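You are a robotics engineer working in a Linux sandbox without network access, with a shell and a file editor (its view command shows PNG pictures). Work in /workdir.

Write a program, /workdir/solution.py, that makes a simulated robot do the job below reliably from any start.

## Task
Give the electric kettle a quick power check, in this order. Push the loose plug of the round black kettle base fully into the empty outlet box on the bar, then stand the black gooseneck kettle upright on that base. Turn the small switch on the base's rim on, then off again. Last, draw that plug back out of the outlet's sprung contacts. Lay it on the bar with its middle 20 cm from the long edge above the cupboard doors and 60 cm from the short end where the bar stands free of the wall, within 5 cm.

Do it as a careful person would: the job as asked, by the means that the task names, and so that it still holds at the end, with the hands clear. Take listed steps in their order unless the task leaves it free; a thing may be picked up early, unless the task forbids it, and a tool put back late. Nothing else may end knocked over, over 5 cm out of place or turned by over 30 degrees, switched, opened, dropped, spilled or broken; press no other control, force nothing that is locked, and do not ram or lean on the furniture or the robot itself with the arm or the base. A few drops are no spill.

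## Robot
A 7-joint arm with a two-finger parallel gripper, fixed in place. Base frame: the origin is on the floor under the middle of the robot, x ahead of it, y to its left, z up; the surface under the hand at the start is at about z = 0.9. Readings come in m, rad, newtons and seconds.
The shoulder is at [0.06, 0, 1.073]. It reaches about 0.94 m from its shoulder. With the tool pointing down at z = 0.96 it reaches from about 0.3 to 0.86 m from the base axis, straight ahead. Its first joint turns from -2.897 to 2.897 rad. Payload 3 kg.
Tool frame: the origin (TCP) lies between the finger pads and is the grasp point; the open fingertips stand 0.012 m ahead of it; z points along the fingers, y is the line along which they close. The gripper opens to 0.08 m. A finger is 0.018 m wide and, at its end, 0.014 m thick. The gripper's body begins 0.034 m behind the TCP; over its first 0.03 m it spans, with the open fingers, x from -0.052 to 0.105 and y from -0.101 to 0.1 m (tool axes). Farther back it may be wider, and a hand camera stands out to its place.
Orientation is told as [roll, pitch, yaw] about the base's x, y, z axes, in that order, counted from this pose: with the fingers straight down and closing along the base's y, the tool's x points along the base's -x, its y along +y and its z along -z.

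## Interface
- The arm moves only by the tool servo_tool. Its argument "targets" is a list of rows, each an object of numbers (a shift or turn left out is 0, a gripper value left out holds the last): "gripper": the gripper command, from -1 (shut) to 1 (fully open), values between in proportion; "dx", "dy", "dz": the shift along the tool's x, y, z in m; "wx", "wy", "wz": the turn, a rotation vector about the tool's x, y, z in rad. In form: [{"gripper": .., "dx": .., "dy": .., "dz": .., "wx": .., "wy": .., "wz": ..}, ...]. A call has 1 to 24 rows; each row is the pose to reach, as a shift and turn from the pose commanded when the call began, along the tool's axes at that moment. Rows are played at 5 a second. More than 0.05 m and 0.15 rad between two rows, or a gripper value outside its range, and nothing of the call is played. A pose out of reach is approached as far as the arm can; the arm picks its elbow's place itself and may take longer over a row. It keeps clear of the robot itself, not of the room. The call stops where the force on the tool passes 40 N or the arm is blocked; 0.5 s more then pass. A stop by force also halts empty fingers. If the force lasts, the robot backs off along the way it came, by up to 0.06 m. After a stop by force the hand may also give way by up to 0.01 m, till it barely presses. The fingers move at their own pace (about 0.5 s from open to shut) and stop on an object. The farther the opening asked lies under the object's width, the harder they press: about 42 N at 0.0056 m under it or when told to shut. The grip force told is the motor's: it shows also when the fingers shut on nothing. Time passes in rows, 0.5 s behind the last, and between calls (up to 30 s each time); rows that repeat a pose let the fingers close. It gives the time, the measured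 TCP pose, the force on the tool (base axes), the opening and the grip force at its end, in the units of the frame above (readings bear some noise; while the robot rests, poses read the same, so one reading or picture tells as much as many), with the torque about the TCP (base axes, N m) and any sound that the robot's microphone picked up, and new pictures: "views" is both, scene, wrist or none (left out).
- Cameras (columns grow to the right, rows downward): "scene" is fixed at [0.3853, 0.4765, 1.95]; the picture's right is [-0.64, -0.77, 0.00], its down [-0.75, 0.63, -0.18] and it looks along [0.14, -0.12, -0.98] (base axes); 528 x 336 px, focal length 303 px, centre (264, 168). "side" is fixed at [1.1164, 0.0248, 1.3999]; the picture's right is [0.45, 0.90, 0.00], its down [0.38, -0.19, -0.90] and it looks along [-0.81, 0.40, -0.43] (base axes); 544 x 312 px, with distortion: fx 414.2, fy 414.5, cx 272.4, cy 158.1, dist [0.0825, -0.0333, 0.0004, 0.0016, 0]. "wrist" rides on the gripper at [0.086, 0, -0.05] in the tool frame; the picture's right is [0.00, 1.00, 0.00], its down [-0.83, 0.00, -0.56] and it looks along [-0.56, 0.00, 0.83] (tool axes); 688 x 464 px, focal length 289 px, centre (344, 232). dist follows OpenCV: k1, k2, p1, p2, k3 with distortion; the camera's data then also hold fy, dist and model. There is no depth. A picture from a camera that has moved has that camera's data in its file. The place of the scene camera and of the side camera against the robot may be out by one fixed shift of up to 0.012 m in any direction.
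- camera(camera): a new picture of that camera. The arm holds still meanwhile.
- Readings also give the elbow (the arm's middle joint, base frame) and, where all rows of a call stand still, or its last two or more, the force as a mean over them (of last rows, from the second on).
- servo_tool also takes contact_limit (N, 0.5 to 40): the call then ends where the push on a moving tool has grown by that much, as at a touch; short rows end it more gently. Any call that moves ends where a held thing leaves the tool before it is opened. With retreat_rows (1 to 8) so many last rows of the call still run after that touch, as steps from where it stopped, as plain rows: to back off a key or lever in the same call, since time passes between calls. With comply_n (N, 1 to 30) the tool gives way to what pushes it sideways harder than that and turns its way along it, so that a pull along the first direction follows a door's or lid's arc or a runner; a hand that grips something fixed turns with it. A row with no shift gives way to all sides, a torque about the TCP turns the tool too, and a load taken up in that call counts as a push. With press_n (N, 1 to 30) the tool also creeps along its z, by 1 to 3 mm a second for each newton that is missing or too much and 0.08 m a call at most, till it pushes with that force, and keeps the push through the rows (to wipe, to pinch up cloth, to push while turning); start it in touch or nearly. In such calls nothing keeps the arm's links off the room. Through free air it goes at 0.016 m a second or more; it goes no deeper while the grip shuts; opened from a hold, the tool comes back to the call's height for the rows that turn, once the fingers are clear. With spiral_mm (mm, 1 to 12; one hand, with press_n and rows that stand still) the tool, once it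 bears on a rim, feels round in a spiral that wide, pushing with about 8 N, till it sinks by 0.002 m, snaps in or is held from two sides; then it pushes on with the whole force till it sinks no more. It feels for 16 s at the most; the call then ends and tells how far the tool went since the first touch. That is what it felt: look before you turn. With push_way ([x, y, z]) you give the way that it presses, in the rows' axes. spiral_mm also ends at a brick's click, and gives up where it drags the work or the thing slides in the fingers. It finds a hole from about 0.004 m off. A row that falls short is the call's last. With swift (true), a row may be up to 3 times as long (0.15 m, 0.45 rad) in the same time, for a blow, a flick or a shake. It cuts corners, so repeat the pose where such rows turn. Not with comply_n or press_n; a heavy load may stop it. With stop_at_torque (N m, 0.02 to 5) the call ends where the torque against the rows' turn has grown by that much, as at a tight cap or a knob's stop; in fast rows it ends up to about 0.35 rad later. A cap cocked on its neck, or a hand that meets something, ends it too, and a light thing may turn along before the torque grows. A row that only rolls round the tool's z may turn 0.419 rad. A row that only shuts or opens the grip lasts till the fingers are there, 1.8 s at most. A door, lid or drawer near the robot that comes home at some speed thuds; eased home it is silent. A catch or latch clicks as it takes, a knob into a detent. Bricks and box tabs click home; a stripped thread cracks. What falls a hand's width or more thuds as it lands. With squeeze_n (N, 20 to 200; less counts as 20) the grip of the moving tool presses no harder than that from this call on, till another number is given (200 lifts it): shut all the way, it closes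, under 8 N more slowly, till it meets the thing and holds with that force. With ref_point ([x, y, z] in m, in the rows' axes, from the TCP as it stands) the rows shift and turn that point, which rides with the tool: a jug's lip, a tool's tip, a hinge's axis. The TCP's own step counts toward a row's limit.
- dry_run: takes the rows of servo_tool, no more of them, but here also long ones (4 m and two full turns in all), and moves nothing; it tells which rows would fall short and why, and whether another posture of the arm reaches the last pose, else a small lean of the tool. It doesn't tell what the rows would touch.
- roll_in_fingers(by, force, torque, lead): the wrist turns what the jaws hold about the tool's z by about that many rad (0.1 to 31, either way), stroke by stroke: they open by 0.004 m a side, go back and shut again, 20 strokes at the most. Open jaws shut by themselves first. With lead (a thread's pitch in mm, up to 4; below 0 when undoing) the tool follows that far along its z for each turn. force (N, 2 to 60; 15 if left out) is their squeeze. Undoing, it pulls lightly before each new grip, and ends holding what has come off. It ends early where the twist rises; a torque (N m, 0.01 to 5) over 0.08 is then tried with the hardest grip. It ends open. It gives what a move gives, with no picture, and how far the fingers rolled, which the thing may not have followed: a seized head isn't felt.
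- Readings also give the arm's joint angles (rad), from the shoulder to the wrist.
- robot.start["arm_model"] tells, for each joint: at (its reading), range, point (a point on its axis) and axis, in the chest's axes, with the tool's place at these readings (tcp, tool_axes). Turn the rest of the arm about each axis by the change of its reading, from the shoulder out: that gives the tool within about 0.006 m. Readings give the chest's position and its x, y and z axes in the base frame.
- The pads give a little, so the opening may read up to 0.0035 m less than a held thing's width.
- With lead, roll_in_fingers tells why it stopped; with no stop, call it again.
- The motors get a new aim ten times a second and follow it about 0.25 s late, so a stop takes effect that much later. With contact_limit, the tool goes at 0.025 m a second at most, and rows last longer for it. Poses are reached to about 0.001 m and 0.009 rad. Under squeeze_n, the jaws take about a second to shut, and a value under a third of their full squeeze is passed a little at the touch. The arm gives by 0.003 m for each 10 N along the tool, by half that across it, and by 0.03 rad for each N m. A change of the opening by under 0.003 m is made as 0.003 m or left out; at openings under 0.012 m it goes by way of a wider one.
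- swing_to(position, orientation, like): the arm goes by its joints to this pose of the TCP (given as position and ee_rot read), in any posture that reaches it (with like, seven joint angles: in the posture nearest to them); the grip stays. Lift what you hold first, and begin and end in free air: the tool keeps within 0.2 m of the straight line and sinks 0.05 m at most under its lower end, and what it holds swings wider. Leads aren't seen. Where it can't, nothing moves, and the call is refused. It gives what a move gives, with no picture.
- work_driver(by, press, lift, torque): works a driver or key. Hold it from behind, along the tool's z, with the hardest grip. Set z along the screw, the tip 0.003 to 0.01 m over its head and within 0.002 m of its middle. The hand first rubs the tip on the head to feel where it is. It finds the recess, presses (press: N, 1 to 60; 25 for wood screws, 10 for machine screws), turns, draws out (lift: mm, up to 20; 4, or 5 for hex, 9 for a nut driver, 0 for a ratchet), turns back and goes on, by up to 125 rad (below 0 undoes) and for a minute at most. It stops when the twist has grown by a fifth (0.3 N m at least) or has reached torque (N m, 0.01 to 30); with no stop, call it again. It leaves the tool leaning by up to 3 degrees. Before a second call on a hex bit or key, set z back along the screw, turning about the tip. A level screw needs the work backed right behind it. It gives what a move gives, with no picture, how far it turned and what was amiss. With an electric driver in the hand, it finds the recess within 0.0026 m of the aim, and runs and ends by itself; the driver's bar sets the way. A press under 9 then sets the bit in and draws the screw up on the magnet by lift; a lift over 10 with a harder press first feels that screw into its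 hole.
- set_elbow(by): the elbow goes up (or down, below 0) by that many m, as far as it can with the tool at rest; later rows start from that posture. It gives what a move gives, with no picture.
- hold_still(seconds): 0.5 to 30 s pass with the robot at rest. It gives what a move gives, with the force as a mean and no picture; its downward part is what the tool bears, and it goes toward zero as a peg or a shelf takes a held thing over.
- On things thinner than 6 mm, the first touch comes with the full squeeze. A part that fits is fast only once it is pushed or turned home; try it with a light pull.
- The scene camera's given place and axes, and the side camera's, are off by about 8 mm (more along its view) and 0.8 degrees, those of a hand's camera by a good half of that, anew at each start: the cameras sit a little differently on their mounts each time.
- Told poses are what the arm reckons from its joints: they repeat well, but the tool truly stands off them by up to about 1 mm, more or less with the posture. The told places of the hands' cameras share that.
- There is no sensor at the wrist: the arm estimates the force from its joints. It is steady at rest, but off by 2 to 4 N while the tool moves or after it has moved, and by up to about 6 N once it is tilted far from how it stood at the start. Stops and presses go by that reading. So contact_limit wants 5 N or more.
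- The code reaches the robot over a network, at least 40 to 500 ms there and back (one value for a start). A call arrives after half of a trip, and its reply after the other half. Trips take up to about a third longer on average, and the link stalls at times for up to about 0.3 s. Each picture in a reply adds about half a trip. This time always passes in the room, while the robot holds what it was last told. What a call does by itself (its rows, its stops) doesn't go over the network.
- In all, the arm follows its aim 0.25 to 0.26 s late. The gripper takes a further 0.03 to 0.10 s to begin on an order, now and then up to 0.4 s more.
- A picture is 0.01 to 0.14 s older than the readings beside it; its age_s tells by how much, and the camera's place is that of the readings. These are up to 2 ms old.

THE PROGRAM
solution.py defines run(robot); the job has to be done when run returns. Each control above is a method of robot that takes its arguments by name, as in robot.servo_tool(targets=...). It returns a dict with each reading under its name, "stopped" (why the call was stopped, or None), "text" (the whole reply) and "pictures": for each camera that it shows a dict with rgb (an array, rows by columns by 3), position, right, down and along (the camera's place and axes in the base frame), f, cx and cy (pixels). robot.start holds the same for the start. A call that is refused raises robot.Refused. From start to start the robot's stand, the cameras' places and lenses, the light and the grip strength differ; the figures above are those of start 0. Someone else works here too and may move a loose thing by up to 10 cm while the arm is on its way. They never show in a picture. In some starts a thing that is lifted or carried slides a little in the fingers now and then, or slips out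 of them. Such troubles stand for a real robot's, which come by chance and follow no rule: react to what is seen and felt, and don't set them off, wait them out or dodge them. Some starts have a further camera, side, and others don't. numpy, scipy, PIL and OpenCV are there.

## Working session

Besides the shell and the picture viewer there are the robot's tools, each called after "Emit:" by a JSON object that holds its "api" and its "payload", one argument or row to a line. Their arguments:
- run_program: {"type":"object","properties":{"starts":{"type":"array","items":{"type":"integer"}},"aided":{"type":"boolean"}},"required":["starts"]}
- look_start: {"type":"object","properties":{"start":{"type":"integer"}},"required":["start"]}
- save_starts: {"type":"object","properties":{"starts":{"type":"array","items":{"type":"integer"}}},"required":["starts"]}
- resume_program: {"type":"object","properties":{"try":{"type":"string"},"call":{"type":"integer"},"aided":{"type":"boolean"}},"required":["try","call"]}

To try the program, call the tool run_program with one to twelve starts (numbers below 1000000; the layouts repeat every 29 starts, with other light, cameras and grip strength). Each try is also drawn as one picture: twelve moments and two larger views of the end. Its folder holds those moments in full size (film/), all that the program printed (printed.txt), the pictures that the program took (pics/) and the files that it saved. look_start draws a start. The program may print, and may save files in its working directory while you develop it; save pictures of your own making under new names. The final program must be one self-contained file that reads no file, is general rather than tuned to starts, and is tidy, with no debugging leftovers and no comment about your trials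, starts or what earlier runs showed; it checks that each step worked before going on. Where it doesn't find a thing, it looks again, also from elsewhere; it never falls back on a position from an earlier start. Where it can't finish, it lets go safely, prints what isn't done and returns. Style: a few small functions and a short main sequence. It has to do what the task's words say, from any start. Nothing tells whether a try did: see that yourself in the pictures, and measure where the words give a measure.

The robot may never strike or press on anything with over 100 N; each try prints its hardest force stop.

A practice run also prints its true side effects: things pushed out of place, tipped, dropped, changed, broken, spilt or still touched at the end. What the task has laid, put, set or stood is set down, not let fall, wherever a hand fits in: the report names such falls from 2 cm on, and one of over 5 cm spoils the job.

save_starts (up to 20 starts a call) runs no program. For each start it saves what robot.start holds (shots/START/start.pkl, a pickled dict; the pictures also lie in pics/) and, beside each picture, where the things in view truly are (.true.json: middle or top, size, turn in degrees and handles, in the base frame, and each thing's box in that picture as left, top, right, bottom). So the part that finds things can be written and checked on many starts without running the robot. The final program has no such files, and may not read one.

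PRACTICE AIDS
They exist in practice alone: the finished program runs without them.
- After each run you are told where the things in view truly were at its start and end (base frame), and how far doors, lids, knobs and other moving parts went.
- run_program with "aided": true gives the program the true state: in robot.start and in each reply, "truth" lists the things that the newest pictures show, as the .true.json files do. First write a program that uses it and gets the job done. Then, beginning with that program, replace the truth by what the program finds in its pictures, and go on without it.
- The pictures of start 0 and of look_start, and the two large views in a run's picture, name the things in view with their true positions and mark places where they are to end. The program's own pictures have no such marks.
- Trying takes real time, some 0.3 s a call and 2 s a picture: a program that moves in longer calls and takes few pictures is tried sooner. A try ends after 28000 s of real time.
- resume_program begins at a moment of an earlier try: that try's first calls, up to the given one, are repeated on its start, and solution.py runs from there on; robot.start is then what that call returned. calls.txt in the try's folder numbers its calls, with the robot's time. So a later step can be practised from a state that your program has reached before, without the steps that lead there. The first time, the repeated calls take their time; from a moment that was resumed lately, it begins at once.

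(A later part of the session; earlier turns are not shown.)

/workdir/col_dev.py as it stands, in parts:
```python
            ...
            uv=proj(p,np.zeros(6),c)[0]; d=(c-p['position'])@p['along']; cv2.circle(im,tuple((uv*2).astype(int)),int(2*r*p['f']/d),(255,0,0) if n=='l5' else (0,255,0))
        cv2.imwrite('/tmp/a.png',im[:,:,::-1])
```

Emit:
{"api": "run_program", "payload": {
  "starts": [6,7,8,9,10,11],
  "aided": true
}}

```text
start 6: the program ran to its end; ended at 169 s after 61 calls; force stops 0; side effects: none; picture: runs/017_start6/film.png
truly, at the start (base frame, m): kettle base plug middle [0.65, 0.28, 0.921], turned 180.0 degrees; socket middle [0.776, 0.34, 0.962], turned -90.0 degrees; gooseneck kettle middle [0.47, 0.707, 0.975], turned 90.0 degrees; kettle's base top [0.485, 0.425, 0.918], turned 90.0 degrees; kettle switch middle [0.377, 0.425, 0.925], turned to -0.0 degrees (shut 0.0, open 14.0); hopper lid middle [0.535, -0.16, 1.256], turned 90.0 degrees
truly, at the end (base frame, m): kettle base plug middle [0.546, 0.258, 0.919], turned 154.0 degrees; socket middle [0.776, 0.34, 0.962], turned -90.0 degrees; gooseneck kettle middle [0.488, 0.432, 0.993], turned 72.0 degrees; kettle's base top [0.486, 0.425, 0.918], turned 89.0 degrees; kettle switch middle [0.379, 0.426, 0.925], turned to -0.0 degrees (shut 0.0, open 14.0); kettle base cord middle [0.603, 0.346, 0.916]; kettle lid middle [0.486, 0.425, 1.077], turned 72.0 degrees; kettle base middle [0.469, 0.425, 0.912], turned 89.0 degrees; burr grinder plug middle [0.762, 0.02, 0.962], turned -90.0 degrees; burr grinder cord middle [0.683, -0.038, 0.906]; burr grinder middle [0.513, -0.16, 1.074], turned 90.0 degrees; steel grounds cup middle [0.47, -0.16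, 0.957], turned 90.0 degrees; mug middle [0.72, 0.57, 0.947], turned -70.0 degrees; hopper lid middle [0.535, -0.16, 1.256], turned 90.0 degrees
truly, parts that move: kettle switch turns from 0 (shut) to 14 (open) degrees: -0 at the start, -0 to 14 on the way, -0 at the end; grinder switch turns from 0 (shut) to 60 (open) degrees: 0 at the start, 0 to 0 on the way, 0 at the end; dial turns from 0 (shut) to 355 (open) degrees: 0 at the start, 0 to 0 on the way, 0 at the end; cup cupboard door turns from 0 (shut) to 108 (open) degrees: 0 at the start, 0 to 0 on the way, 0 at the end
lift [ 7. -0. 13.] 180.0 1 0.0358 ; mid [ 7. -1. 13.] -127.0 31 0.0362 ; front [ 7.  0. 13.] -90.0 91 0.0362 ; near [ 7. -1. 13.] -90.0 91 0.0362 ; ['stopped in row 13: the force on the tool changed by as much as was ask'] [0.762, 0.34, 0.962]
kgrip [ -6.   0. 100.] 90.0 0 0.0 ; klift [ -8.   0. 100.] 90.0 1 0.0 ; kover [ -9.   1. 100.] 72.0 2 0.0 ; [0.488, 0.432, 0.993] 0 [0.486, 0.425, 0.918]
on 14.0 [0.0, -2.5, 7.4] off 6 8.3 -1.4 off 11 3.1 0.4 off 15 -0.0 0.4 end -0.0
['heard: pop'] pull [10. -1. 14.] -90.0 90 0.0358 ; over [ 9.  0. 14.] -180.0 47 0.0358 ; end [0.53 0.25] [0.546, 0.258, 0.919] 27

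start 7: the program ran to its end; ended at 133 s after 61 calls; force stops 0; side effects: none; picture: runs/017_start7/film.png
truly, at the start (base frame, m): kettle base plug middle [0.6, 0.33, 0.921], turned 180.0 degrees; socket middle [0.726, 0.39, 0.962], turned -90.0 degrees; gooseneck kettle middle [0.42, 0.757, 0.975], turned 90.0 degrees; kettle's base top [0.435, 0.475, 0.918], turned 90.0 degrees; kettle switch middle [0.327, 0.475, 0.925], turned to -0.0 degrees (shut 0.0, open 14.0); kettle base cord middle [0.585, 0.434, 0.928]; hopper lid middle [0.485, -0.11, 1.256], turned 90.0 degrees; kettle base middle [0.417, 0.475, 0.912], turned 90.0 degrees; grinder switch middle [0.388, -0.11, 1.102], turned to 0.0 degrees (shut 0.0, open 60.0); dosing cup middle [0.35, 0.02, 0.925], turned 90.0 degrees; burr grinder plug middle [0.712, 0.07, 0.962], turned -90.0 degrees; burr grinder middle [0.463, -0.11, 1.074], turned 90.0 degrees
truly, at the end (base frame, m): kettle base plug middle [0.498, 0.307, 0.919], turned 155.0 degrees; socket middle [0.726, 0.39, 0.962], turned -90.0 degrees; gooseneck kettle middle [0.44, 0.48, 0.993], turned 72.0 degrees; kettle's base top [0.437, 0.474, 0.918], turned 90.0 degrees; kettle switch middle [0.329, 0.473, 0.925], turned to -0.0 degrees (shut 0.0, open 14.0); kettle base cord middle [0.554, 0.396, 0.916]; kettle lid middle [0.437, 0.474, 1.077], turned 72.0 degrees; kettle base middle [0.419, 0.474, 0.912], turned 90.0 degrees; dosing cup middle [0.35, 0.02, 0.925], turned 90.0 degrees; burr grinder plug middle [0.712, 0.07, 0.962], turned -90.0 degrees; burr grinder cord middle [0.633, 0.012, 0.906]; burr grinder middle [0.463, -0.11, 1.074], turned 90.0 degrees; grinder switch middle [0.388, -0.11,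 1.102], turned to 0.0 degrees (shut 0.0, open 60.0); mug middle [0.67, 0.62, 0.947], turned -70.0 degrees; hopper lid middle [0.485, -0.11, 1.256], turned 90.0 degrees
truly, parts that move: kettle switch turns from 0 (shut) to 14 (open) degrees: -0 at the start, -0 to 14 on the way, -0 at the end; grinder switch turns from 0 (shut) to 60 (open) degrees: 0 at the start, 0 to 0 on the way, 0 at the end; dial turns from 0 (shut) to 355 (open) degrees: 0 at the start, 0 to 0 on the way, 0 at the end; cup cupboard door turns from 0 (shut) to 108 (open) degrees: 0 at the start, 0 to 0 on the way, 0 at the end
lift [ 7.  0. 13.] 180.0 1 0.036 ; mid [ 7.  0. 13.] -126.0 31 0.036 ; front [ 6.  0. 13.] -90.0 91 0.036 ; near [ 6.  1. 13.] -90.0 91 0.036 ; ['heard: snap'] [0.712, 0.39, 0.962]
kgrip [-6. -0. 99.] 90.0 0 0.0 ; klift [ -8.   1. 100.] 90.0 1 0.0 ; kover [-7.  2. 99.] 71.0 1 0.0 ; [0.44, 0.481, 0.993] 0 [0.437, 0.474, 0.918]
on 14.0 [0.0, -1.9, 8.2] off 6 8.4 0.7 off 11 3.2 0.6 off 15 -0.0 -0.5 end -0.0
['heard: pop'] pull [10.  0. 14.] -90.0 90 0.036 ; over [11.  0. 15.] -180.0 47 0.036 ; end [0.48 0.3 ] [0.498, 0.307, 0.919] 27

start 8: the program ran to its end; ended at 132 s after 61 calls; force stops 0; side effects: none; picture: runs/017_start8/film.png
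truly, at the start (base frame, m): kettle base plug middle [0.6, 0.281, 0.921], turned 180.0 degrees; socket middle [0.726, 0.34, 0.962], turned -90.0 degrees; gooseneck kettle middle [0.42, 0.707, 0.975], turned 90.0 degrees; kettle's base top [0.435, 0.425, 0.918], turned 90.0 degrees; kettle switch middle [0.327, 0.425, 0.925], turned to -0.0 degrees (shut 0.0, open 14.0); grinder switch middle [0.388, -0.16, 1.102], turned to 0.0 degrees (shut 0.0, open 60.0); burr grinder middle [0.463, -0.16, 1.074], turned 90.0 degrees; steel grounds cup middle [0.42, -0.16, 0.957], turned 90.0 degrees; dosing cup middle [0.35, -0.03, 0.925], turned 90.0 degrees; dial middle [0.35, -0.29, 0.948], turned to 0.0 degrees (shut 0.0, open 355.0); burr grinder cord middle [0.633, -0.038, 0.906]; burr grinder plug middle [0.712, 0.02, 0.962], turned -90.0 degrees; kitchen timer middle [0.35, -0.29, 0.917], turned -100.0 degrees; lid middle [0.67, -0.275, 1.017], turned -90.0 degrees; bean jar middle [0.67, -0.275, 0.957], turned -90.0 degrees
truly, at the end (base frame, m): kettle base plug middle [0.497, 0.256, 0.919], turned 155.0 degrees; socket middle [0.726, 0.34, 0.962], turned -90.0 degrees; gooseneck kettle middle [0.44, 0.429, 0.993], turned 66.0 degrees; kettle's base top [0.436, 0.424, 0.918], turned 90.0 degrees; kettle switch middle [0.328, 0.425, 0.925], turned to -0.0 degrees (shut 0.0, open 14.0); kettle base cord middle [0.553, 0.346, 0.916]; kettle lid middle [0.438, 0.423, 1.077], turned 66.0 degrees; kettle base middle [0.419, 0.424, 0.912], turned 90.0 degrees; dosing cup middle [0.35, -0.03, 0.925], turned 90.0 degrees; burr grinder plug middle [0.712, 0.02, 0.962], turned -90.0 degrees; burr grinder cord middle [0.633, -0.038, 0.906]; burr grinder middle [0.463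, -0.16, 1.074], turned 90.0 degrees; steel grounds cup middle [0.42, -0.16, 0.957], turned 90.0 degrees; grinder switch middle [0.388, -0.16, 1.102], turned to 0.0 degrees (shut 0.0, open 60.0); mug middle [0.67, 0.57, 0.947], turned -70.0 degrees
truly, parts that move: kettle switch turns from 0 (shut) to 14 (open) degrees: -0 at the start, -0 to 14 on the way, -0 at the end; grinder switch turns from 0 (shut) to 60 (open) degrees: 0 at the start, 0 to 0 on the way, 0 at the end; dial turns from 0 (shut) to 355 (open) degrees: 0 at the start, 0 to 0 on the way, 0 at the end; cup cupboard door turns from 0 (shut) to 108 (open) degrees: 0 at the start, 0 to 0 on the way, 0 at the end
lift [ 7. -1. 12.] 180.0 1 0.0359 ; mid [ 7. -1. 12.] -127.0 31 0.0359 ; front [ 8.  0. 12.] -90.0 91 0.0359 ; near [ 8.  0. 13.] -90.0 91 0.0359 ; ['heard: snap'] [0.712, 0.34, 0.962]
kgrip [-6.  1. 99.] 90.0 0 0.0 ; klift [ -6.   1. 100.] 89.0 0 0.0 ; kover [-17.   9.  97.] 68.0 6 0.0 ; [0.44, 0.43, 0.993] 0 [0.436, 0.425, 0.918]
on 14.0 [-1.1, -1.6, 4.6] off 6 8.7 -2.1 off 11 3.1 -0.3 off 15 -0.0 -0.8 end -0.0
['heard: pop'] pull [10.  0. 15.] -90.0 90 0.0359 ; over [10. -0. 14.] -180.0 47 0.0359 ; end [0.48 0.25] [0.497, 0.256, 0.919] 27

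start 9: the program ran to its end; ended at 135 s after 61 calls; force stops 0; side effects: none; picture: runs/017_start9/film.png
truly, at the start (base frame, m): kettle base plug middle [0.65, 0.28, 0.921], turned 180.0 degrees; socket middle [0.776, 0.34, 0.962], turned -90.0 degrees; gooseneck kettle middle [0.47, 0.707, 0.975], turned 90.0 degrees; kettle's base top [0.485, 0.425, 0.918], turned 90.0 degrees; kettle switch middle [0.377, 0.425, 0.925], turned to -0.0 degrees (shut 0.0, open 14.0); grinder switch middle [0.438, -0.16, 1.102], turned to 0.0 degrees (shut 0.0, open 60.0); dosing cup middle [0.4, -0.03, 0.925], turned 90.0 degrees; hopper lid middle [0.535, -0.16, 1.256], turned 90.0 degrees; burr grinder middle [0.513, -0.16, 1.074], turned 90.0 degrees; kettle base middle [0.467, 0.425, 0.912], turned 90.0 degrees; steel grounds cup middle [0.47, -0.16, 0.957], turned 90.0 degrees
truly, at the end (base frame, m): kettle base plug middle [0.546, 0.257, 0.919], turned 154.0 degrees; socket middle [0.776, 0.34, 0.962], turned -90.0 degrees; gooseneck kettle middle [0.489, 0.43, 0.993], turned 72.0 degrees; kettle's base top [0.487, 0.424, 0.918], turned 90.0 degrees; kettle switch middle [0.379, 0.424, 0.925], turned to -0.0 degrees (shut 0.0, open 14.0); kettle base cord middle [0.603, 0.346, 0.916]; kettle lid middle [0.487, 0.424, 1.077], turned 72.0 degrees; kettle base middle [0.469, 0.424, 0.912], turned 90.0 degrees; dosing cup middle [0.4, -0.03, 0.925], turned 90.0 degrees; burr grinder plug middle [0.762, 0.02, 0.962], turned -90.0 degrees; burr grinder cord middle [0.683, -0.038, 0.906]; burr grinder middle [0.513, -0.16, 1.074], turned 90.0 degrees; steel grounds cup middle [0.47, -0.16, 0.957], turned 90.0 degrees; grinder switch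 middle [0.438, -0.16, 1.102], turned to 0.0 degrees (shut 0.0, open 60.0); mug middle [0.72, 0.57, 0.947], turned -70.0 degrees; hopper lid middle [0.535, -0.16, 1.256], turned 90.0 degrees
truly, parts that move: kettle switch turns from 0 (shut) to 14 (open) degrees: -0 at the start, -0 to 14 on the way, -0 at the end; grinder switch turns from 0 (shut) to 60 (open) degrees: 0 at the start, 0 to 0 on the way, 0 at the end; dial turns from 0 (shut) to 355 (open) degrees: 0 at the start, 0 to 0 on the way, 0 at the end; cup cupboard door turns from 0 (shut) to 108 (open) degrees: 0 at the start, 0 to 0 on the way, 0 at the end
lift [ 8. -0. 13.] 180.0 1 0.0359 ; mid [ 7.  1. 14.] -127.0 31 0.0359 ; front [ 6.  1. 13.] -90.0 91 0.0361 ; near [ 7. -0. 14.] -90.0 91 0.0361 ; ['stopped in row 13: the force on the tool changed by as much as was ask'] [0.762, 0.34, 0.962]
kgrip [ -6.  -0. 100.] 90.0 0 0.0 ; klift [-9.  1. 99.] 90.0 2 0.0 ; kover [ -9.   1. 100.] 71.0 2 0.0 ; [0.489, 0.43, 0.993] 0 [0.487, 0.424, 0.918]
on 14.0 [-3.7, 0.2, 5.9] off 6 8.7 -1.0 off 11 3.2 0.5 off 15 -0.0 -1.4 end -0.0
['heard: pop'] pull [11. -0. 15.] -90.0 90 0.0359 ; over [11.  0. 15.] 180.0 47 0.0359 ; end [0.53 0.25] [0.546, 0.257, 0.919] 27

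start 10: the program ran to its end; ended at 133 s after 61 calls; force stops 1, the hardest at 40 N; side effects: none; picture: runs/017_start10/film.png
truly, at the start (base frame, m): kettle base plug middle [0.6, 0.33, 0.921], turned 180.0 degrees; socket middle [0.726, 0.39, 0.962], turned -90.0 degrees; gooseneck kettle middle [0.42, 0.757, 0.975], turned 90.0 degrees; kettle's base top [0.435, 0.475, 0.918], turned 90.0 degrees; kettle switch middle [0.327, 0.475, 0.925], turned to -0.0 degrees (shut 0.0, open 14.0); hopper lid middle [0.485, -0.11, 1.256], turned 90.0 degrees; grinder switch middle [0.388, -0.11, 1.102], turned to 0.0 degrees (shut 0.0, open 60.0); dosing cup middle [0.35, 0.02, 0.925], turned 90.0 degrees; burr grinder middle [0.463, -0.11, 1.074], turned 90.0 degrees; steel grounds cup middle [0.42, -0.11, 0.957], turned 90.0 degrees; kettle base middle [0.417, 0.475, 0.912], turned 90.0 degrees; burr grinder plug middle [0.712, 0.07, 0.962], turned -90.0 degrees; kettle base cord middle [0.585, 0.434, 0.928]; burr grinder cord middle [0.633, 0.012, 0.906]
truly, at the end (base frame, m): kettle base plug middle [0.492, 0.294, 0.92], turned 143.0 degrees; socket middle [0.726, 0.39, 0.962], turned -90.0 degrees; gooseneck kettle middle [0.335, 0.311, 0.988], turned 61.0 degrees; kettle's base top [0.435, 0.407, 0.918], turned 91.0 degrees; kettle switch middle [0.327, 0.405, 0.925], turned to -0.0 degrees (shut 0.0, open 14.0); kettle base cord middle [0.555, 0.361, 0.918]; kettle lid middle [0.32, 0.291, 1.068], turned 61.0 degrees; kettle base middle [0.417, 0.407, 0.912], turned 91.0 degrees; dosing cup middle [0.35, 0.02, 0.925], turned 90.0 degrees; burr grinder plug middle [0.712, 0.07, 0.962], turned -90.0 degrees; burr grinder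 cord middle [0.633, 0.012, 0.906]; burr grinder middle [0.463, -0.11, 1.074], turned 90.0 degrees; steel grounds cup middle [0.42, -0.11, 0.957], turned 90.0 degrees; grinder switch middle [0.388, -0.11, 1.102], turned to 0.0 degrees (shut 0.0, open 60.0); mug middle [0.67, 0.62, 0.947], turned -70.0 degrees; hopper lid middle [0.485, -0.11, 1.256], turned 90.0 degrees
truly, parts that move: kettle switch turns from 0 (shut) to 14 (open) degrees: -0 at the start, -0 to 14 on the way, -0 at the end; grinder switch turns from 0 (shut) to 60 (open) degrees: 0 at the start, 0 to 0 on the way, 0 at the end; dial turns from 0 (shut) to 355 (open) degrees: 0 at the start, 0 to 0 on the way, 0 at the end
lift [ 7.  1. 12.] 180.0 1 0.0361 ; mid [ 7.  0. 12.] -126.0 31 0.0361 ; front [ 7.  0. 13.] -90.0 91 0.0361 ; near [ 8.  1. 14.] -90.0 91 0.0361 ; ['heard: snap'] [0.712, 0.39, 0.962]
kgrip [ -6.   0. 100.] 90.0 0 0.0 ; klift [-9.  2. 99.] 89.0 1 0.0 ; kover [-15.   5.  98.] 70.0 4 0.0 ; MOVED kback kettle's base [0.437 0.474 0.918] [0.43  0.406 0.918] 88.0
[0.427, 0.4, 0.995] 1 [0.43, 0.406, 0.918]
MOVED kup gooseneck kettle [0.427 0.4   0.995] [0.377 0.314 0.996] 68.0
on 14.0 [-0.1, -0.3, 5.5] off 6 -0.0 -5.7 off 11 -0.0 -5.0 off 15 -0.0 -3.8 end -0.0
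['heard: pop', 'stops so far: 1, the hardest at 40 N'] pull [10.  0. 14.] -90.0 90 0.0361 ; MOVED over gooseneck kettle [0.38  0.309 0.993] [0.333 0.314 0.989] 61.0
over [ 9. -0. 14.] 180.0 48 0.0361 ; end [0.48 0.3 ] [0.492, 0.294, 0.92] 26

start 11: the program ran to its end; ended at 151 s after 61 calls; force stops 0; side effects: none; picture: runs/017_start11/film.png
truly, at the start (base frame, m): kettle base plug middle [0.6, 0.281, 0.921], turned 180.0 degrees; socket middle [0.726, 0.34, 0.962], turned -90.0 degrees; gooseneck kettle middle [0.42, 0.707, 0.975], turned 90.0 degrees; kettle's base top [0.435, 0.425, 0.918], turned 90.0 degrees; kettle switch middle [0.327, 0.425, 0.925], turned to -0.0 degrees (shut 0.0, open 14.0)
truly, at the end (base frame, m): kettle base plug middle [0.494, 0.255, 0.919], turned 155.0 degrees; socket middle [0.726, 0.34, 0.962], turned -90.0 degrees; gooseneck kettle middle [0.439, 0.431, 0.993], turned 72.0 degrees; kettle's base top [0.436, 0.424, 0.918], turned 90.0 degrees; kettle switch middle [0.328, 0.424, 0.925], turned to -0.0 degrees (shut 0.0, open 14.0); kettle base cord middle [0.551, 0.345, 0.916]; kettle lid middle [0.437, 0.425, 1.077], turned 72.0 degrees; kettle base middle [0.419, 0.424, 0.912], turned 90.0 degrees; dosing cup middle [0.35, -0.03, 0.925], turned 90.0 degrees; burr grinder plug middle [0.712, 0.02, 0.962], turned -90.0 degrees; burr grinder cord middle [0.633, -0.038, 0.906]; burr grinder middle [0.463, -0.16, 1.074], turned 90.0 degrees; steel grounds cup middle [0.42, -0.16, 0.957], turned 90.0 degrees; mug middle [0.67, 0.57, 0.947], turned -70.0 degrees; hopper lid middle [0.485, -0.16, 1.256], turned 90.0 degrees
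truly, parts that move: kettle switch turns from 0 (shut) to 14 (open) degrees: -0 at the start, -0 to 14 on the way, -0 at the end; grinder switch turns from 0 (shut) to 60 (open) degrees: 0 at the start, 0 to 0 on the way, 0 at the end; dial turns from 0 (shut) to 355 (open) degrees: 0 at the start, 0 to 0 on the way, 0 at the end; cup cupboard door turns from 0 (shut) to 108 (open) degrees: 0 at the start, 0 to 0 on the way, 0 at the end
lift [ 7. -0. 13.] 180.0 1 0.0361 ; mid [ 7.  0. 14.] -127.0 31 0.0361 ; front [ 7.  1. 13.] -90.0 91 0.0361 ; near [ 7.  0. 13.] -90.0 90 0.0361 ; ['heard: snap'] [0.712, 0.34, 0.962]
kgrip [-6.  0. 99.] 90.0 0 0.0 ; klift [ -7.   1. 100.] 90.0 1 0.0 ; kover [-8.  0. 99.] 72.0 1 0.0 ; [0.439, 0.432, 0.993] 0 [0.436, 0.425, 0.918]
on 14.0 [0.1, -3.3, 6.3] off 6 8.0 -5.3 off 11 2.9 -0.7 off 15 0.0 -3.3 end -0.0
['heard: pop'] pull [10.  0. 14.] -90.0 90 0.0361 ; over [11.  0. 15.] -180.0 47 0.0361 ; end [0.48 0.25] [0.494, 0.255, 0.919] 27
```

```bash
cd /workdir; grep -E "^k" runs/017_start10/log.txt | cut -c1-250; grep -E "^k" runs/017_start8/log.txt | cut -c1-250; cat > logs_dev.py <<'E'
import pickle, numpy as np, cv2
def load(run): return pickle.load(open(f'/workdir/runs/{run}/log.pkl','rb'))
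def pics(run): return [(t, r, p['wrist']) for t, r, p in load(run) if 'wrist' in p]
def sheet(items, cols, out='/tmp/a.png', gamma=0.7, scale=1.0):
    ims=[]
    for t,im in items:
        im=np.ascontiguousarray((255*(im/255.)**gamma).astype(np.uint8))
        if scale!=1: im=cv2.resize(im,None,fx=scale,fy=scale,interpolation=cv2.INTER_AREA if scale<1 else cv2.INTER_CUBIC)
        cv2.putText(im,t,(4,14),0,0.5,(255,255,0)); ims.append(im)
    h=max(i.shape[0] for i in ims); w=max(i.shape[1] for i in ims)
    W=np.zeros((h*((len(ims)+cols-1)//cols),w*cols,3),np.uint8)
    for k,i in enumerate(ims): W[k//cols*h:k//cols*h+i.shape[0],k%cols*w:k%cols*w+i.shape[1]]=i
    cv2.imwrite(out,W[:,:,::-1])
E
python - <<'E'
from logs_dev import *
sheet([(t,p['rgb']) for t,r,p in pics('017_start10') if t in('kat','kgrip','klift','kover','kdown','kback')],3,scale=0.75)
E
```

```text
ket 55.4 [0.3066, 0.6795, 1.1771] F [-0.6, 0.7, -0.5] 0.0801 | ([0.42, 0.757, 0.975], 90.0, 0, None) [] [1.105, 0.482, 0.209, 1.173, -0.213, 1.363, 0.71]
ket 58.1 [0.4358, 0.6033, 1.165] F [-0.8, 1.2, -0.7] 0.0801 | ([0.42, 0.757, 0.975], 90.0, 0, None) [] [0.738, 0.379, 0.297, 1.395, 0.058, 1.176, -0.682]
kpre 64.0 [0.4199, 0.5827, 1.012] F [3.1, -0.2, 2.4] 0.0801 | ([0.42, 0.757, 0.975], 90.0, 0, None) [] [0.689, 0.335, 0.225, 2.063, 2.183, 0.815, 0.55]
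kat 65.7 [0.4199, 0.6614, 0.9984] F [3.9, 0.7, 2.4] 0.0801 | ([0.42, 0.757, 0.975], 90.0, 0, None) [] [0.77, 0.529, 0.255, 1.801, 2.211, 0.695, 0.546]
kgrip 67.5 [0.4199, 0.661, 0.9986] F [3.4, -1.1, 2.5] 0.0 | ([0.42, 0.758, 0.975], 90.0, 0, None) [] [0.77, 0.527, 0.255, 1.801, 2.21, 0.691, 0.548]
klift 71.2 [0.42, 0.6618, 1.038] F [3.0, 1.2, -11.2] 0.0 | ([0.422, 0.758, 1.012], 89.0, 1, None) [] [0.766, 0.463, 0.269, 1.799, 2.166, 0.648, 0.625]
kover 76.8 [0.4098, 0.3899, 1.0384] F [3.7, 1.3, -11.4] 0.0 | ([0.444, 0.478, 1.007], 70.0, 4, None) [] [0.548, -0.164, 0.166, 2.623, 2.391, 0.859, 0.469]
kdown 79.1 [0.405, 0.3916, 1.0235] F [4.4, -1.2, -0.7] 0.0 | ([0.439, 0.481, 0.996], 70.0, 2, None) [] [0.548, -0.127, 0.166, 2.642, 2.44, 0.92, 0.414]
kback 81.8 [0.3817, 0.3187, 1.0366] F [4.8, 3.7, 0.4] 0.0112 | ([0.427, 0.4, 0.995], 63.0, 1, None) ['stops so far: 1, the hardest at 40 N'] [0.497, -0.36, 0.091, 2.843, 2.278, 0.958, 0.518]
kup 84.3 [0.3749, 0.28, 1.1637] F [2.6, 0.7, 0.5] 0.0109 | None ['stops so far: 1, the hardest at 40 N'] [0.518, -0.771, 0.099, 2.793, 1.559, 0.634, 1.36]
ket 54.4 [0.3066, 0.6296, 1.177] F [-0.8, 0.9, -0.2] 0.0799 | ([0.42, 0.707, 0.975], 90.0, 0, None) [] [1.023, 0.29, 0.241, 1.457, -0.182, 1.267, 0.695]
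ket 57.0 [0.4358, 0.5539, 1.165] F [-1.3, -0.5, 0.7] 0.0799 | ([0.42, 0.707, 0.975], 90.0, 0, None) [] [0.679, 0.23, 0.284, 1.599, 0.122, 1.124, -0.761]
kpre 62.9 [0.4204, 0.5325, 1.0121] F [-4.3, -2.8, -0.7] 0.0799 | ([0.42, 0.707, 0.975], 90.0, 0, None) [] [0.78, 0.23, 0.052, 2.21, 2.157, 0.913, 0.567]
kat 64.6 [0.419, 0.6114, 0.9976] F [-4.5, -3.2, 0.6] 0.0799 | ([0.42, 0.707, 0.975], 90.0, 0, None) [] [0.885, 0.408, 0.052, 1.983, 2.231, 0.831, 0.565]
kgrip 66.6 [0.4192, 0.6111, 0.9978] F [-4.3, -3.1, 1.3] 0.0 | ([0.42, 0.708, 0.975], 90.0, 0, None) [] [0.885, 0.407, 0.052, 1.981, 2.227, 0.826, 0.569]
klift 70.2 [0.4204, 0.6117, 1.0384] F [-5.4, -2.0, -14.2] 0.0 | ([0.422, 0.709, 1.015], 89.0, 0, None) [] [0.881, 0.337, 0.063, 1.981, 2.185, 0.778, 0.641]
kover 75.8 [0.4087, 0.3408, 1.0373] F [-4.5, -1.5, -12.8] 0.0 | ([0.446, 0.426, 1.003], 68.0, 6, None) [] [0.719, -0.257, -0.11, 2.723, 2.274, 0.871, 0.48]
kdown 78.0 [0.4003, 0.3453, 1.0267] F [-5.1, -3.8, -5.6] 0.0 | ([0.439, 0.432, 0.996], 67.0, 3, None) [] [0.724, -0.229, -0.106, 2.742, 2.321, 0.927, 0.431]
kback 82.4 [0.3766, 0.2715, 1.039] F [-4.7, -3.1, -0.2] 0.0795 | ([0.44, 0.43, 0.993], 66.0, 0, None) [] [0.637, -0.478, -0.182, 2.922, 2.093, 0.901, 0.543]
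kup 84.1 [0.3743, 0.2346, 1.1683] F [-3.9, -1.6, -1.2] 0.0795 | None [] [0.552, -0.881, -0.066, 2.852, 1.311, 0.665, 1.468]
```

View /tmp/a.png

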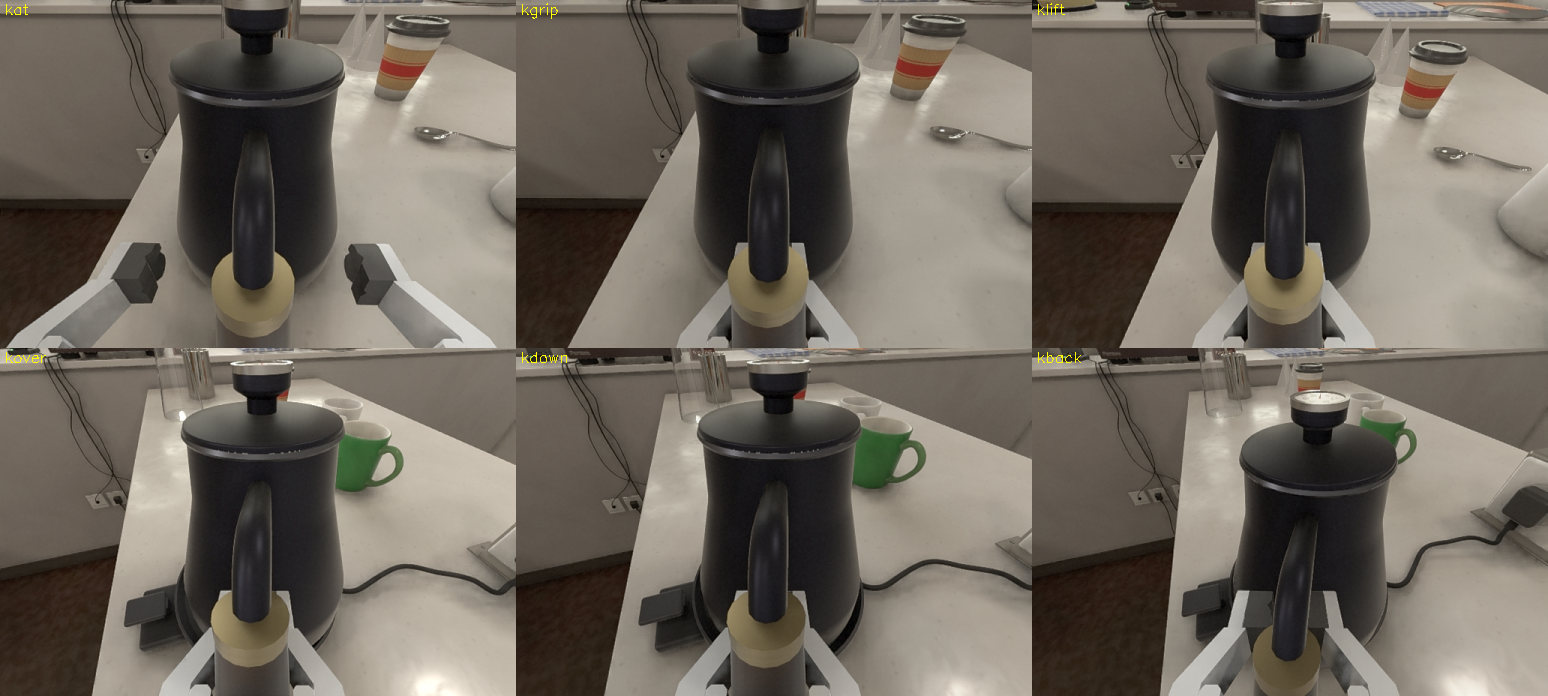

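```bash
cd /workdir; python - <<'E'
from logs_dev import *
P=pics('017_start6'); print([t for t,r,p in P])
sheet([(t,p['rgb']) for t,r,p in P if t in('survey','sock','base','plug')][:9],3,scale=0.8)
E
```

```text
['start', 'survey', 'survey', 'survey', 'survey', 'survey', 'sock', 'sock', 'base', 'plug', 'pre', 'at', 'lift', 'mid', 'front', 'near', 'push', 'back', 'base', 'ket', 'ket', 'kpre', 'kat', 'kgrip', 'klift', 'kover', 'kdown', 'kback', 'sw', 'sw', 'on', 'open', 'pinch', 'off6', 'off11', 'off15', 'away', 'upre', 'uat', 'pull', 'umid', 'over', 'down', 'end']
```

View /tmp/a.png

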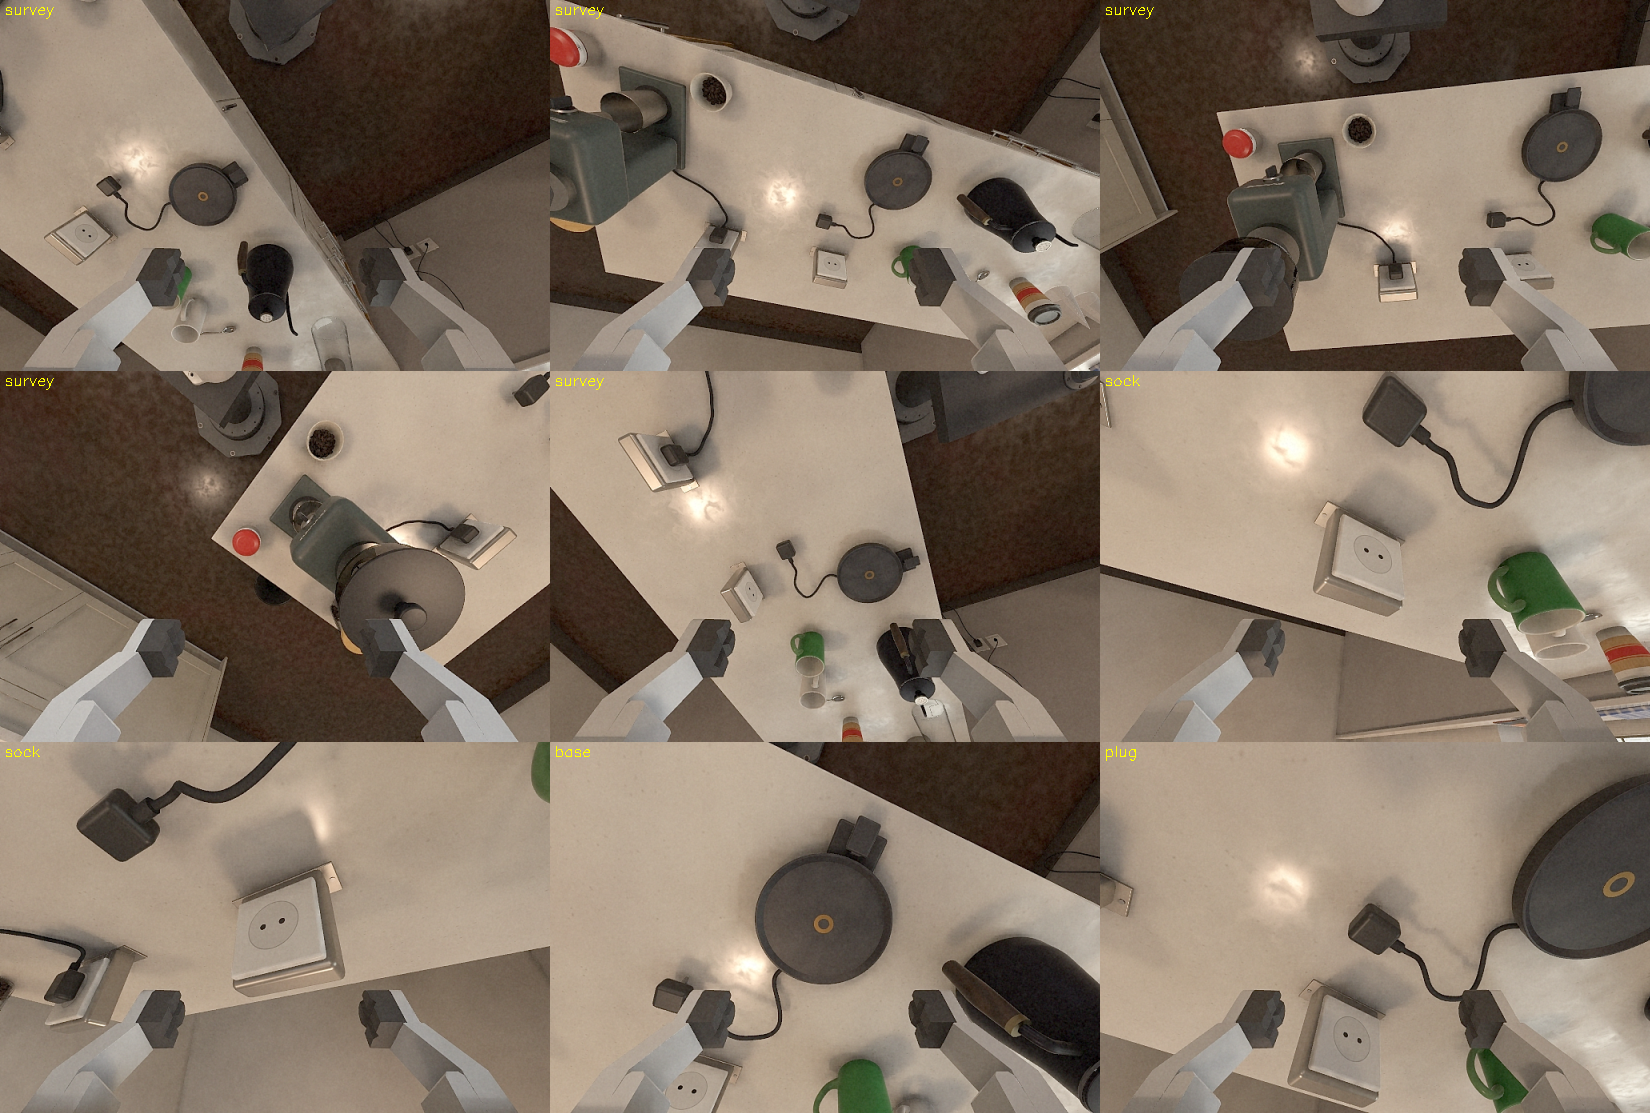

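```bash
cd /workdir; cat > cal1.py <<'E'
from logs_dev import *
from scipy.spatial.transform import Rotation as Rot
from scipy.optimize import least_squares
import itertools, time
np.set_printoptions(precision=2,suppress=True,linewidth=200)
class View:
    mount=np.zeros(6)
    def __init__(s,p):
        s.rgb=p['rgb']; s.f=p['f']; s.c=np.array([p['cx'],p['cy']])-0.5
        s.told=np.array(p['position']),np.c_[p['right'],p['down'],p['along']]
        s.grey=s.rgb.astype(np.float32).mean(2)
    def pose(s,m=None):
        m=View.mount if m is None else m; t,R=s.told
        return t+R@m[:3], R@Rot.from_rotvec(m[3:]).as_matrix()
    def project(s,X,m=None):
        t,R=s.pose(m); v=(X-t)@R; return v[...,:2]/v[...,2:]*s.f+s.c
    def rays(s,uv,m=None):
        d=np.c_[(uv-s.c)/s.f,np.ones(len(uv))]@s.pose(m)[1].T; return d/np.linalg.norm(d,axis=1)[:,None]
def feats(v):
    g=cv2.normalize(np.sqrt(v.grey),None,0,255,cv2.NORM_MINMAX).astype(np.uint8)
    mask=np.full(g.shape,255,np.uint8); mask[300:,:240]=0; mask[300:,450:]=0
    k,d=cv2.SIFT_create(0,3,0.015,10,1.6,True).detectAndCompute(g,mask)
    return np.array([x.pt for x in k]),np.sqrt(d/d.sum(1,keepdims=True)),np.array([x.size for x in k])
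def skew(a,b,ua,ub,m):
    ra,rb=a.rays(ua,m),b.rays(ub,m); t=b.pose(m)[0]-a.pose(m)[0]
    na,nb=np.cross(t,ra),np.cross(t,rb)
    return (na*rb).sum(1)/np.sqrt((na**2).sum(1)+(nb**2).sum(1))*a.f
def calibrate(V,verbose=False):
    F=[feats(v) for v in V]; pairs=[]
    for i,j in itertools.combinations(range(len(V)),2):
        mm=[m for m,n in cv2.BFMatcher().knnMatch(F[i][1],F[j][1],k=2) if m.distance<0.75*n.distance]
        if not mm: continue
        ua,ub=F[i][0][[m.queryIdx for m in mm]],F[j][0][[m.trainIdx for m in mm]]
        ok=np.abs(skew(V[i],V[j],ua,ub,np.zeros(6)))<12
        pairs.append((V[i],V[j],ua[ok],ub[ok]))
    m=np.zeros(6)
    for sc in (3,1,0.4):
        s=least_squares(lambda m:np.concatenate([skew(*p,m) for p in pairs]),m,loss='cauchy',f_scale=sc,x_scale=0.01); m=s.x
    if verbose: print([len(f[0]) for f in F],len(s.fun),(np.abs(s.fun)<1).sum(),np.median(np.abs(s.fun)).round(2),end=' ')
    return m
def holes(v,H):
    g=v.grey; k=np.ones((19,19)); bh=cv2.morphologyEx(g,cv2.MORPH_BLACKHAT,k)/cv2.morphologyEx(g,cv2.MORPH_CLOSE,k)
    n,lab,st,ce=cv2.connectedComponentsWithStats((bh>0.35).astype(np.uint8)); out=[]
    for uv in v.project(H):
        i=1+np.argmin(np.linalg.norm(ce[1:]-uv,axis=1))
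        M=cv2.moments(cv2.dilate((lab==i).astype(np.uint8),np.ones((3,3)))*np.clip(bh-0.15,0,1)); out.append([M['m10']/M['m00'],M['m01']/M['m00']])
    return np.array(out)
def tr(P,name):
    return next(t for _,r,_ in P for t in r.get('truth',[]) if t['name']==name)
RUNS=['016_start3','016_start4','014_start5']+['017_start%d'%i for i in range(6,12)]
if __name__=='__main__':
  for run in RUNS:
    P=pics(run); V=[View(p) for t,r,p in P]; t0=time.time()
    face=np.array(tr(P,'socket')['centre'])-[0.011,0,0]; H=face+[[0,-.0095,0],[0,.0095,0]]
    for sel in (V[1:6],V[0:10]):
        View.mount=calibrate(sel,True); print(View.mount*1000, round(time.time()-t0,1))
        print('    err mm',[(t,((holes(v,H)-v.project(H)).mean(0)/v.f*np.linalg.norm(face-v.pose()[0])*1000).round(1).tolist()) for (t,r,p),v in zip(P,V) if t in('sock','front')])
E
python cal1.py
```

```text
[765, 735, 778, 1127, 565] 166 105 0.54 [3.84 2.88 7.76 3.98 1.87 4.52] 0.8
    err mm [('sock', [-1.7, 0.7]), ('sock', [-1.5, 1.1]), ('front', [-1.2, 2.1])]
[533, 765, 735, 778, 1127, 565, 258, 187, 256, 201] 373 230 0.61 [5.14 0.72 9.36 0.96 2.68 2.59] 2.7
    err mm [('sock', [-0.2, -0.7]), ('sock', [0.0, -0.4]), ('front', [0.2, 0.4])]
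[565, 664, 737, 956, 428] 229 177 0.27 [-0.18  0.69 13.12 -0.26  9.37 -7.46] 0.8
    err mm [('sock', [0.5, 1.3]), ('sock', [0.8, 1.8]), ('front', [1.1, 3.1])]
[520, 565, 664, 737, 956, 428, 297, 259, 232, 276] 609 428 0.42 [-1.74 -2.19 13.89 -4.68 11.1  -5.58] 2.9
    err mm [('sock', [-0.7, -0.6]), ('sock', [-0.4, -0.3]), ('front', [-0.3, 0.7])]
[820, 637, 655, 903, 494] 154 102 0.59 [ 5.99  0.07  5.62 -3.03 -2.25 -3.73] 0.8
    err mm [('sock', [3.1, -1.3]), ('sock', [4.4, -1.3]), ('front', [4.9, -0.6])]
[522, 820, 637, 655, 903, 494, 316, 266, 243, 227] 465 277 0.61 [ 1.45  1.17  4.68 -3.54  4.39 -5.05] 3.5
    err mm [('sock', [0.1, -0.1]), ('sock', [1.1, -0.1]), ('front', [1.1, 0.5])]
[953, 793, 1045, 1257, 743] 95 50 0.81 [ 4.09  9.63 -4.68 11.86 -3.48 -4.77] 0.8
    err mm [('sock', [2.0, 1.4]), ('sock', [0.7, 2.7]), ('front', [2.9, 4.9])]
[455, 953, 793, 1045, 1257, 743, 197, 173, 354, 201] 283 156 0.78 [ 2.01  1.91 -1.53  1.36 -1.87  1.61] 3.8
    err mm [('sock', [0.3, -3.6]), ('sock', [-1.0, -2.9]), ('front', [1.1, -1.2])]
[1037, 860, 928, 981, 686] 100 55 0.7 [-0.63 -0.23  3.14  0.48  4.43  4.54] 0.8
    err mm [('sock', [0.9, 2.7]), ('sock', [1.0, 2.3]), ('front', [-0.6, 2.5])]
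[539, 1037, 860, 928, 981, 686, 361, 296, 387, 271] 343 179 0.87 [-0.7  -2.33  8.8   1.17  3.91  5.81] 2.9
    err mm [('sock', [0.6, 0.4]), ('sock', [0.7, 0.0]), ('front', [-0.7, 0.6])]
[1079, 1065, 1192, 1602, 938] 160 99 0.49 [ 2.65  3.35  7.76  3.69  2.05 -5.91] 1.1
    err mm [('sock', [0.9, -0.2]), ('sock', [1.1, -0.1]), ('front', [0.8, 1.3])]
[781, 1079, 1065, 1192, 1602, 938, 535, 409, 472, 373] 433 230 0.87 [ 1.54  1.96  8.15  1.18  4.02 -5.12] 3.3
    err mm [('sock', [0.2, -1.0]), ('sock', [0.4, -1.0]), ('front', [-0.0, 0.2])]
[494, 582, 670, 900, 379] 188 141 0.32 [-0.17  1.57  1.3   7.96 10.39  0.36] 0.7
    err mm [('sock', [1.1, 1.0]), ('sock', [1.1, 0.5]), ('front', [0.1, 1.7])]
[419, 494, 582, 670, 900, 379, 262, 225, 184, 224] 453 306 0.53 [-1.79  0.4  -0.14  5.44 10.79  3.16] 2.5
    err mm [('sock', [-0.4, 0.5]), ('sock', [-0.4, -0.2]), ('front', [-1.4, 0.7])]
[499, 543, 492, 620, 347] 168 111 0.37 [ 3.09  3.27  3.99 -0.23 -4.73 -7.43] 0.5
    err mm [('sock', [1.2, 0.4]), ('sock', [1.8, -0.2]), ('front', [1.4, 1.7])]
[352, 499, 543, 492, 620, 347, 202, 178, 159, 193] 399 260 0.48 [ 3.14  3.33  4.97  0.72 -5.02 -6.88] 2.5
    err mm [('sock', [1.2, 0.2]), ('sock', [1.8, -0.3]), ('front', [1.4, 1.7])]
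[626, 675, 558, 612, 428] 168 114 0.37 [-5.87 -3.72  0.34 -1.33  6.71 -8.01] 0.5
    err mm [('sock', [-1.1, -4.3]), ('sock', [-1.7, -5.3]), ('front', [-3.6, -3.0])]
[535, 626, 675, 558, 612, 428, 362, 238, 228, 266] 329 215 0.45 [-5.46 -2.   -1.65 -0.22  6.28 -8.11] 2.6
    err mm [('sock', [-0.7, -2.8]), ('sock', [-1.3, -3.8]), ('front', [-3.2, -1.6])]
```

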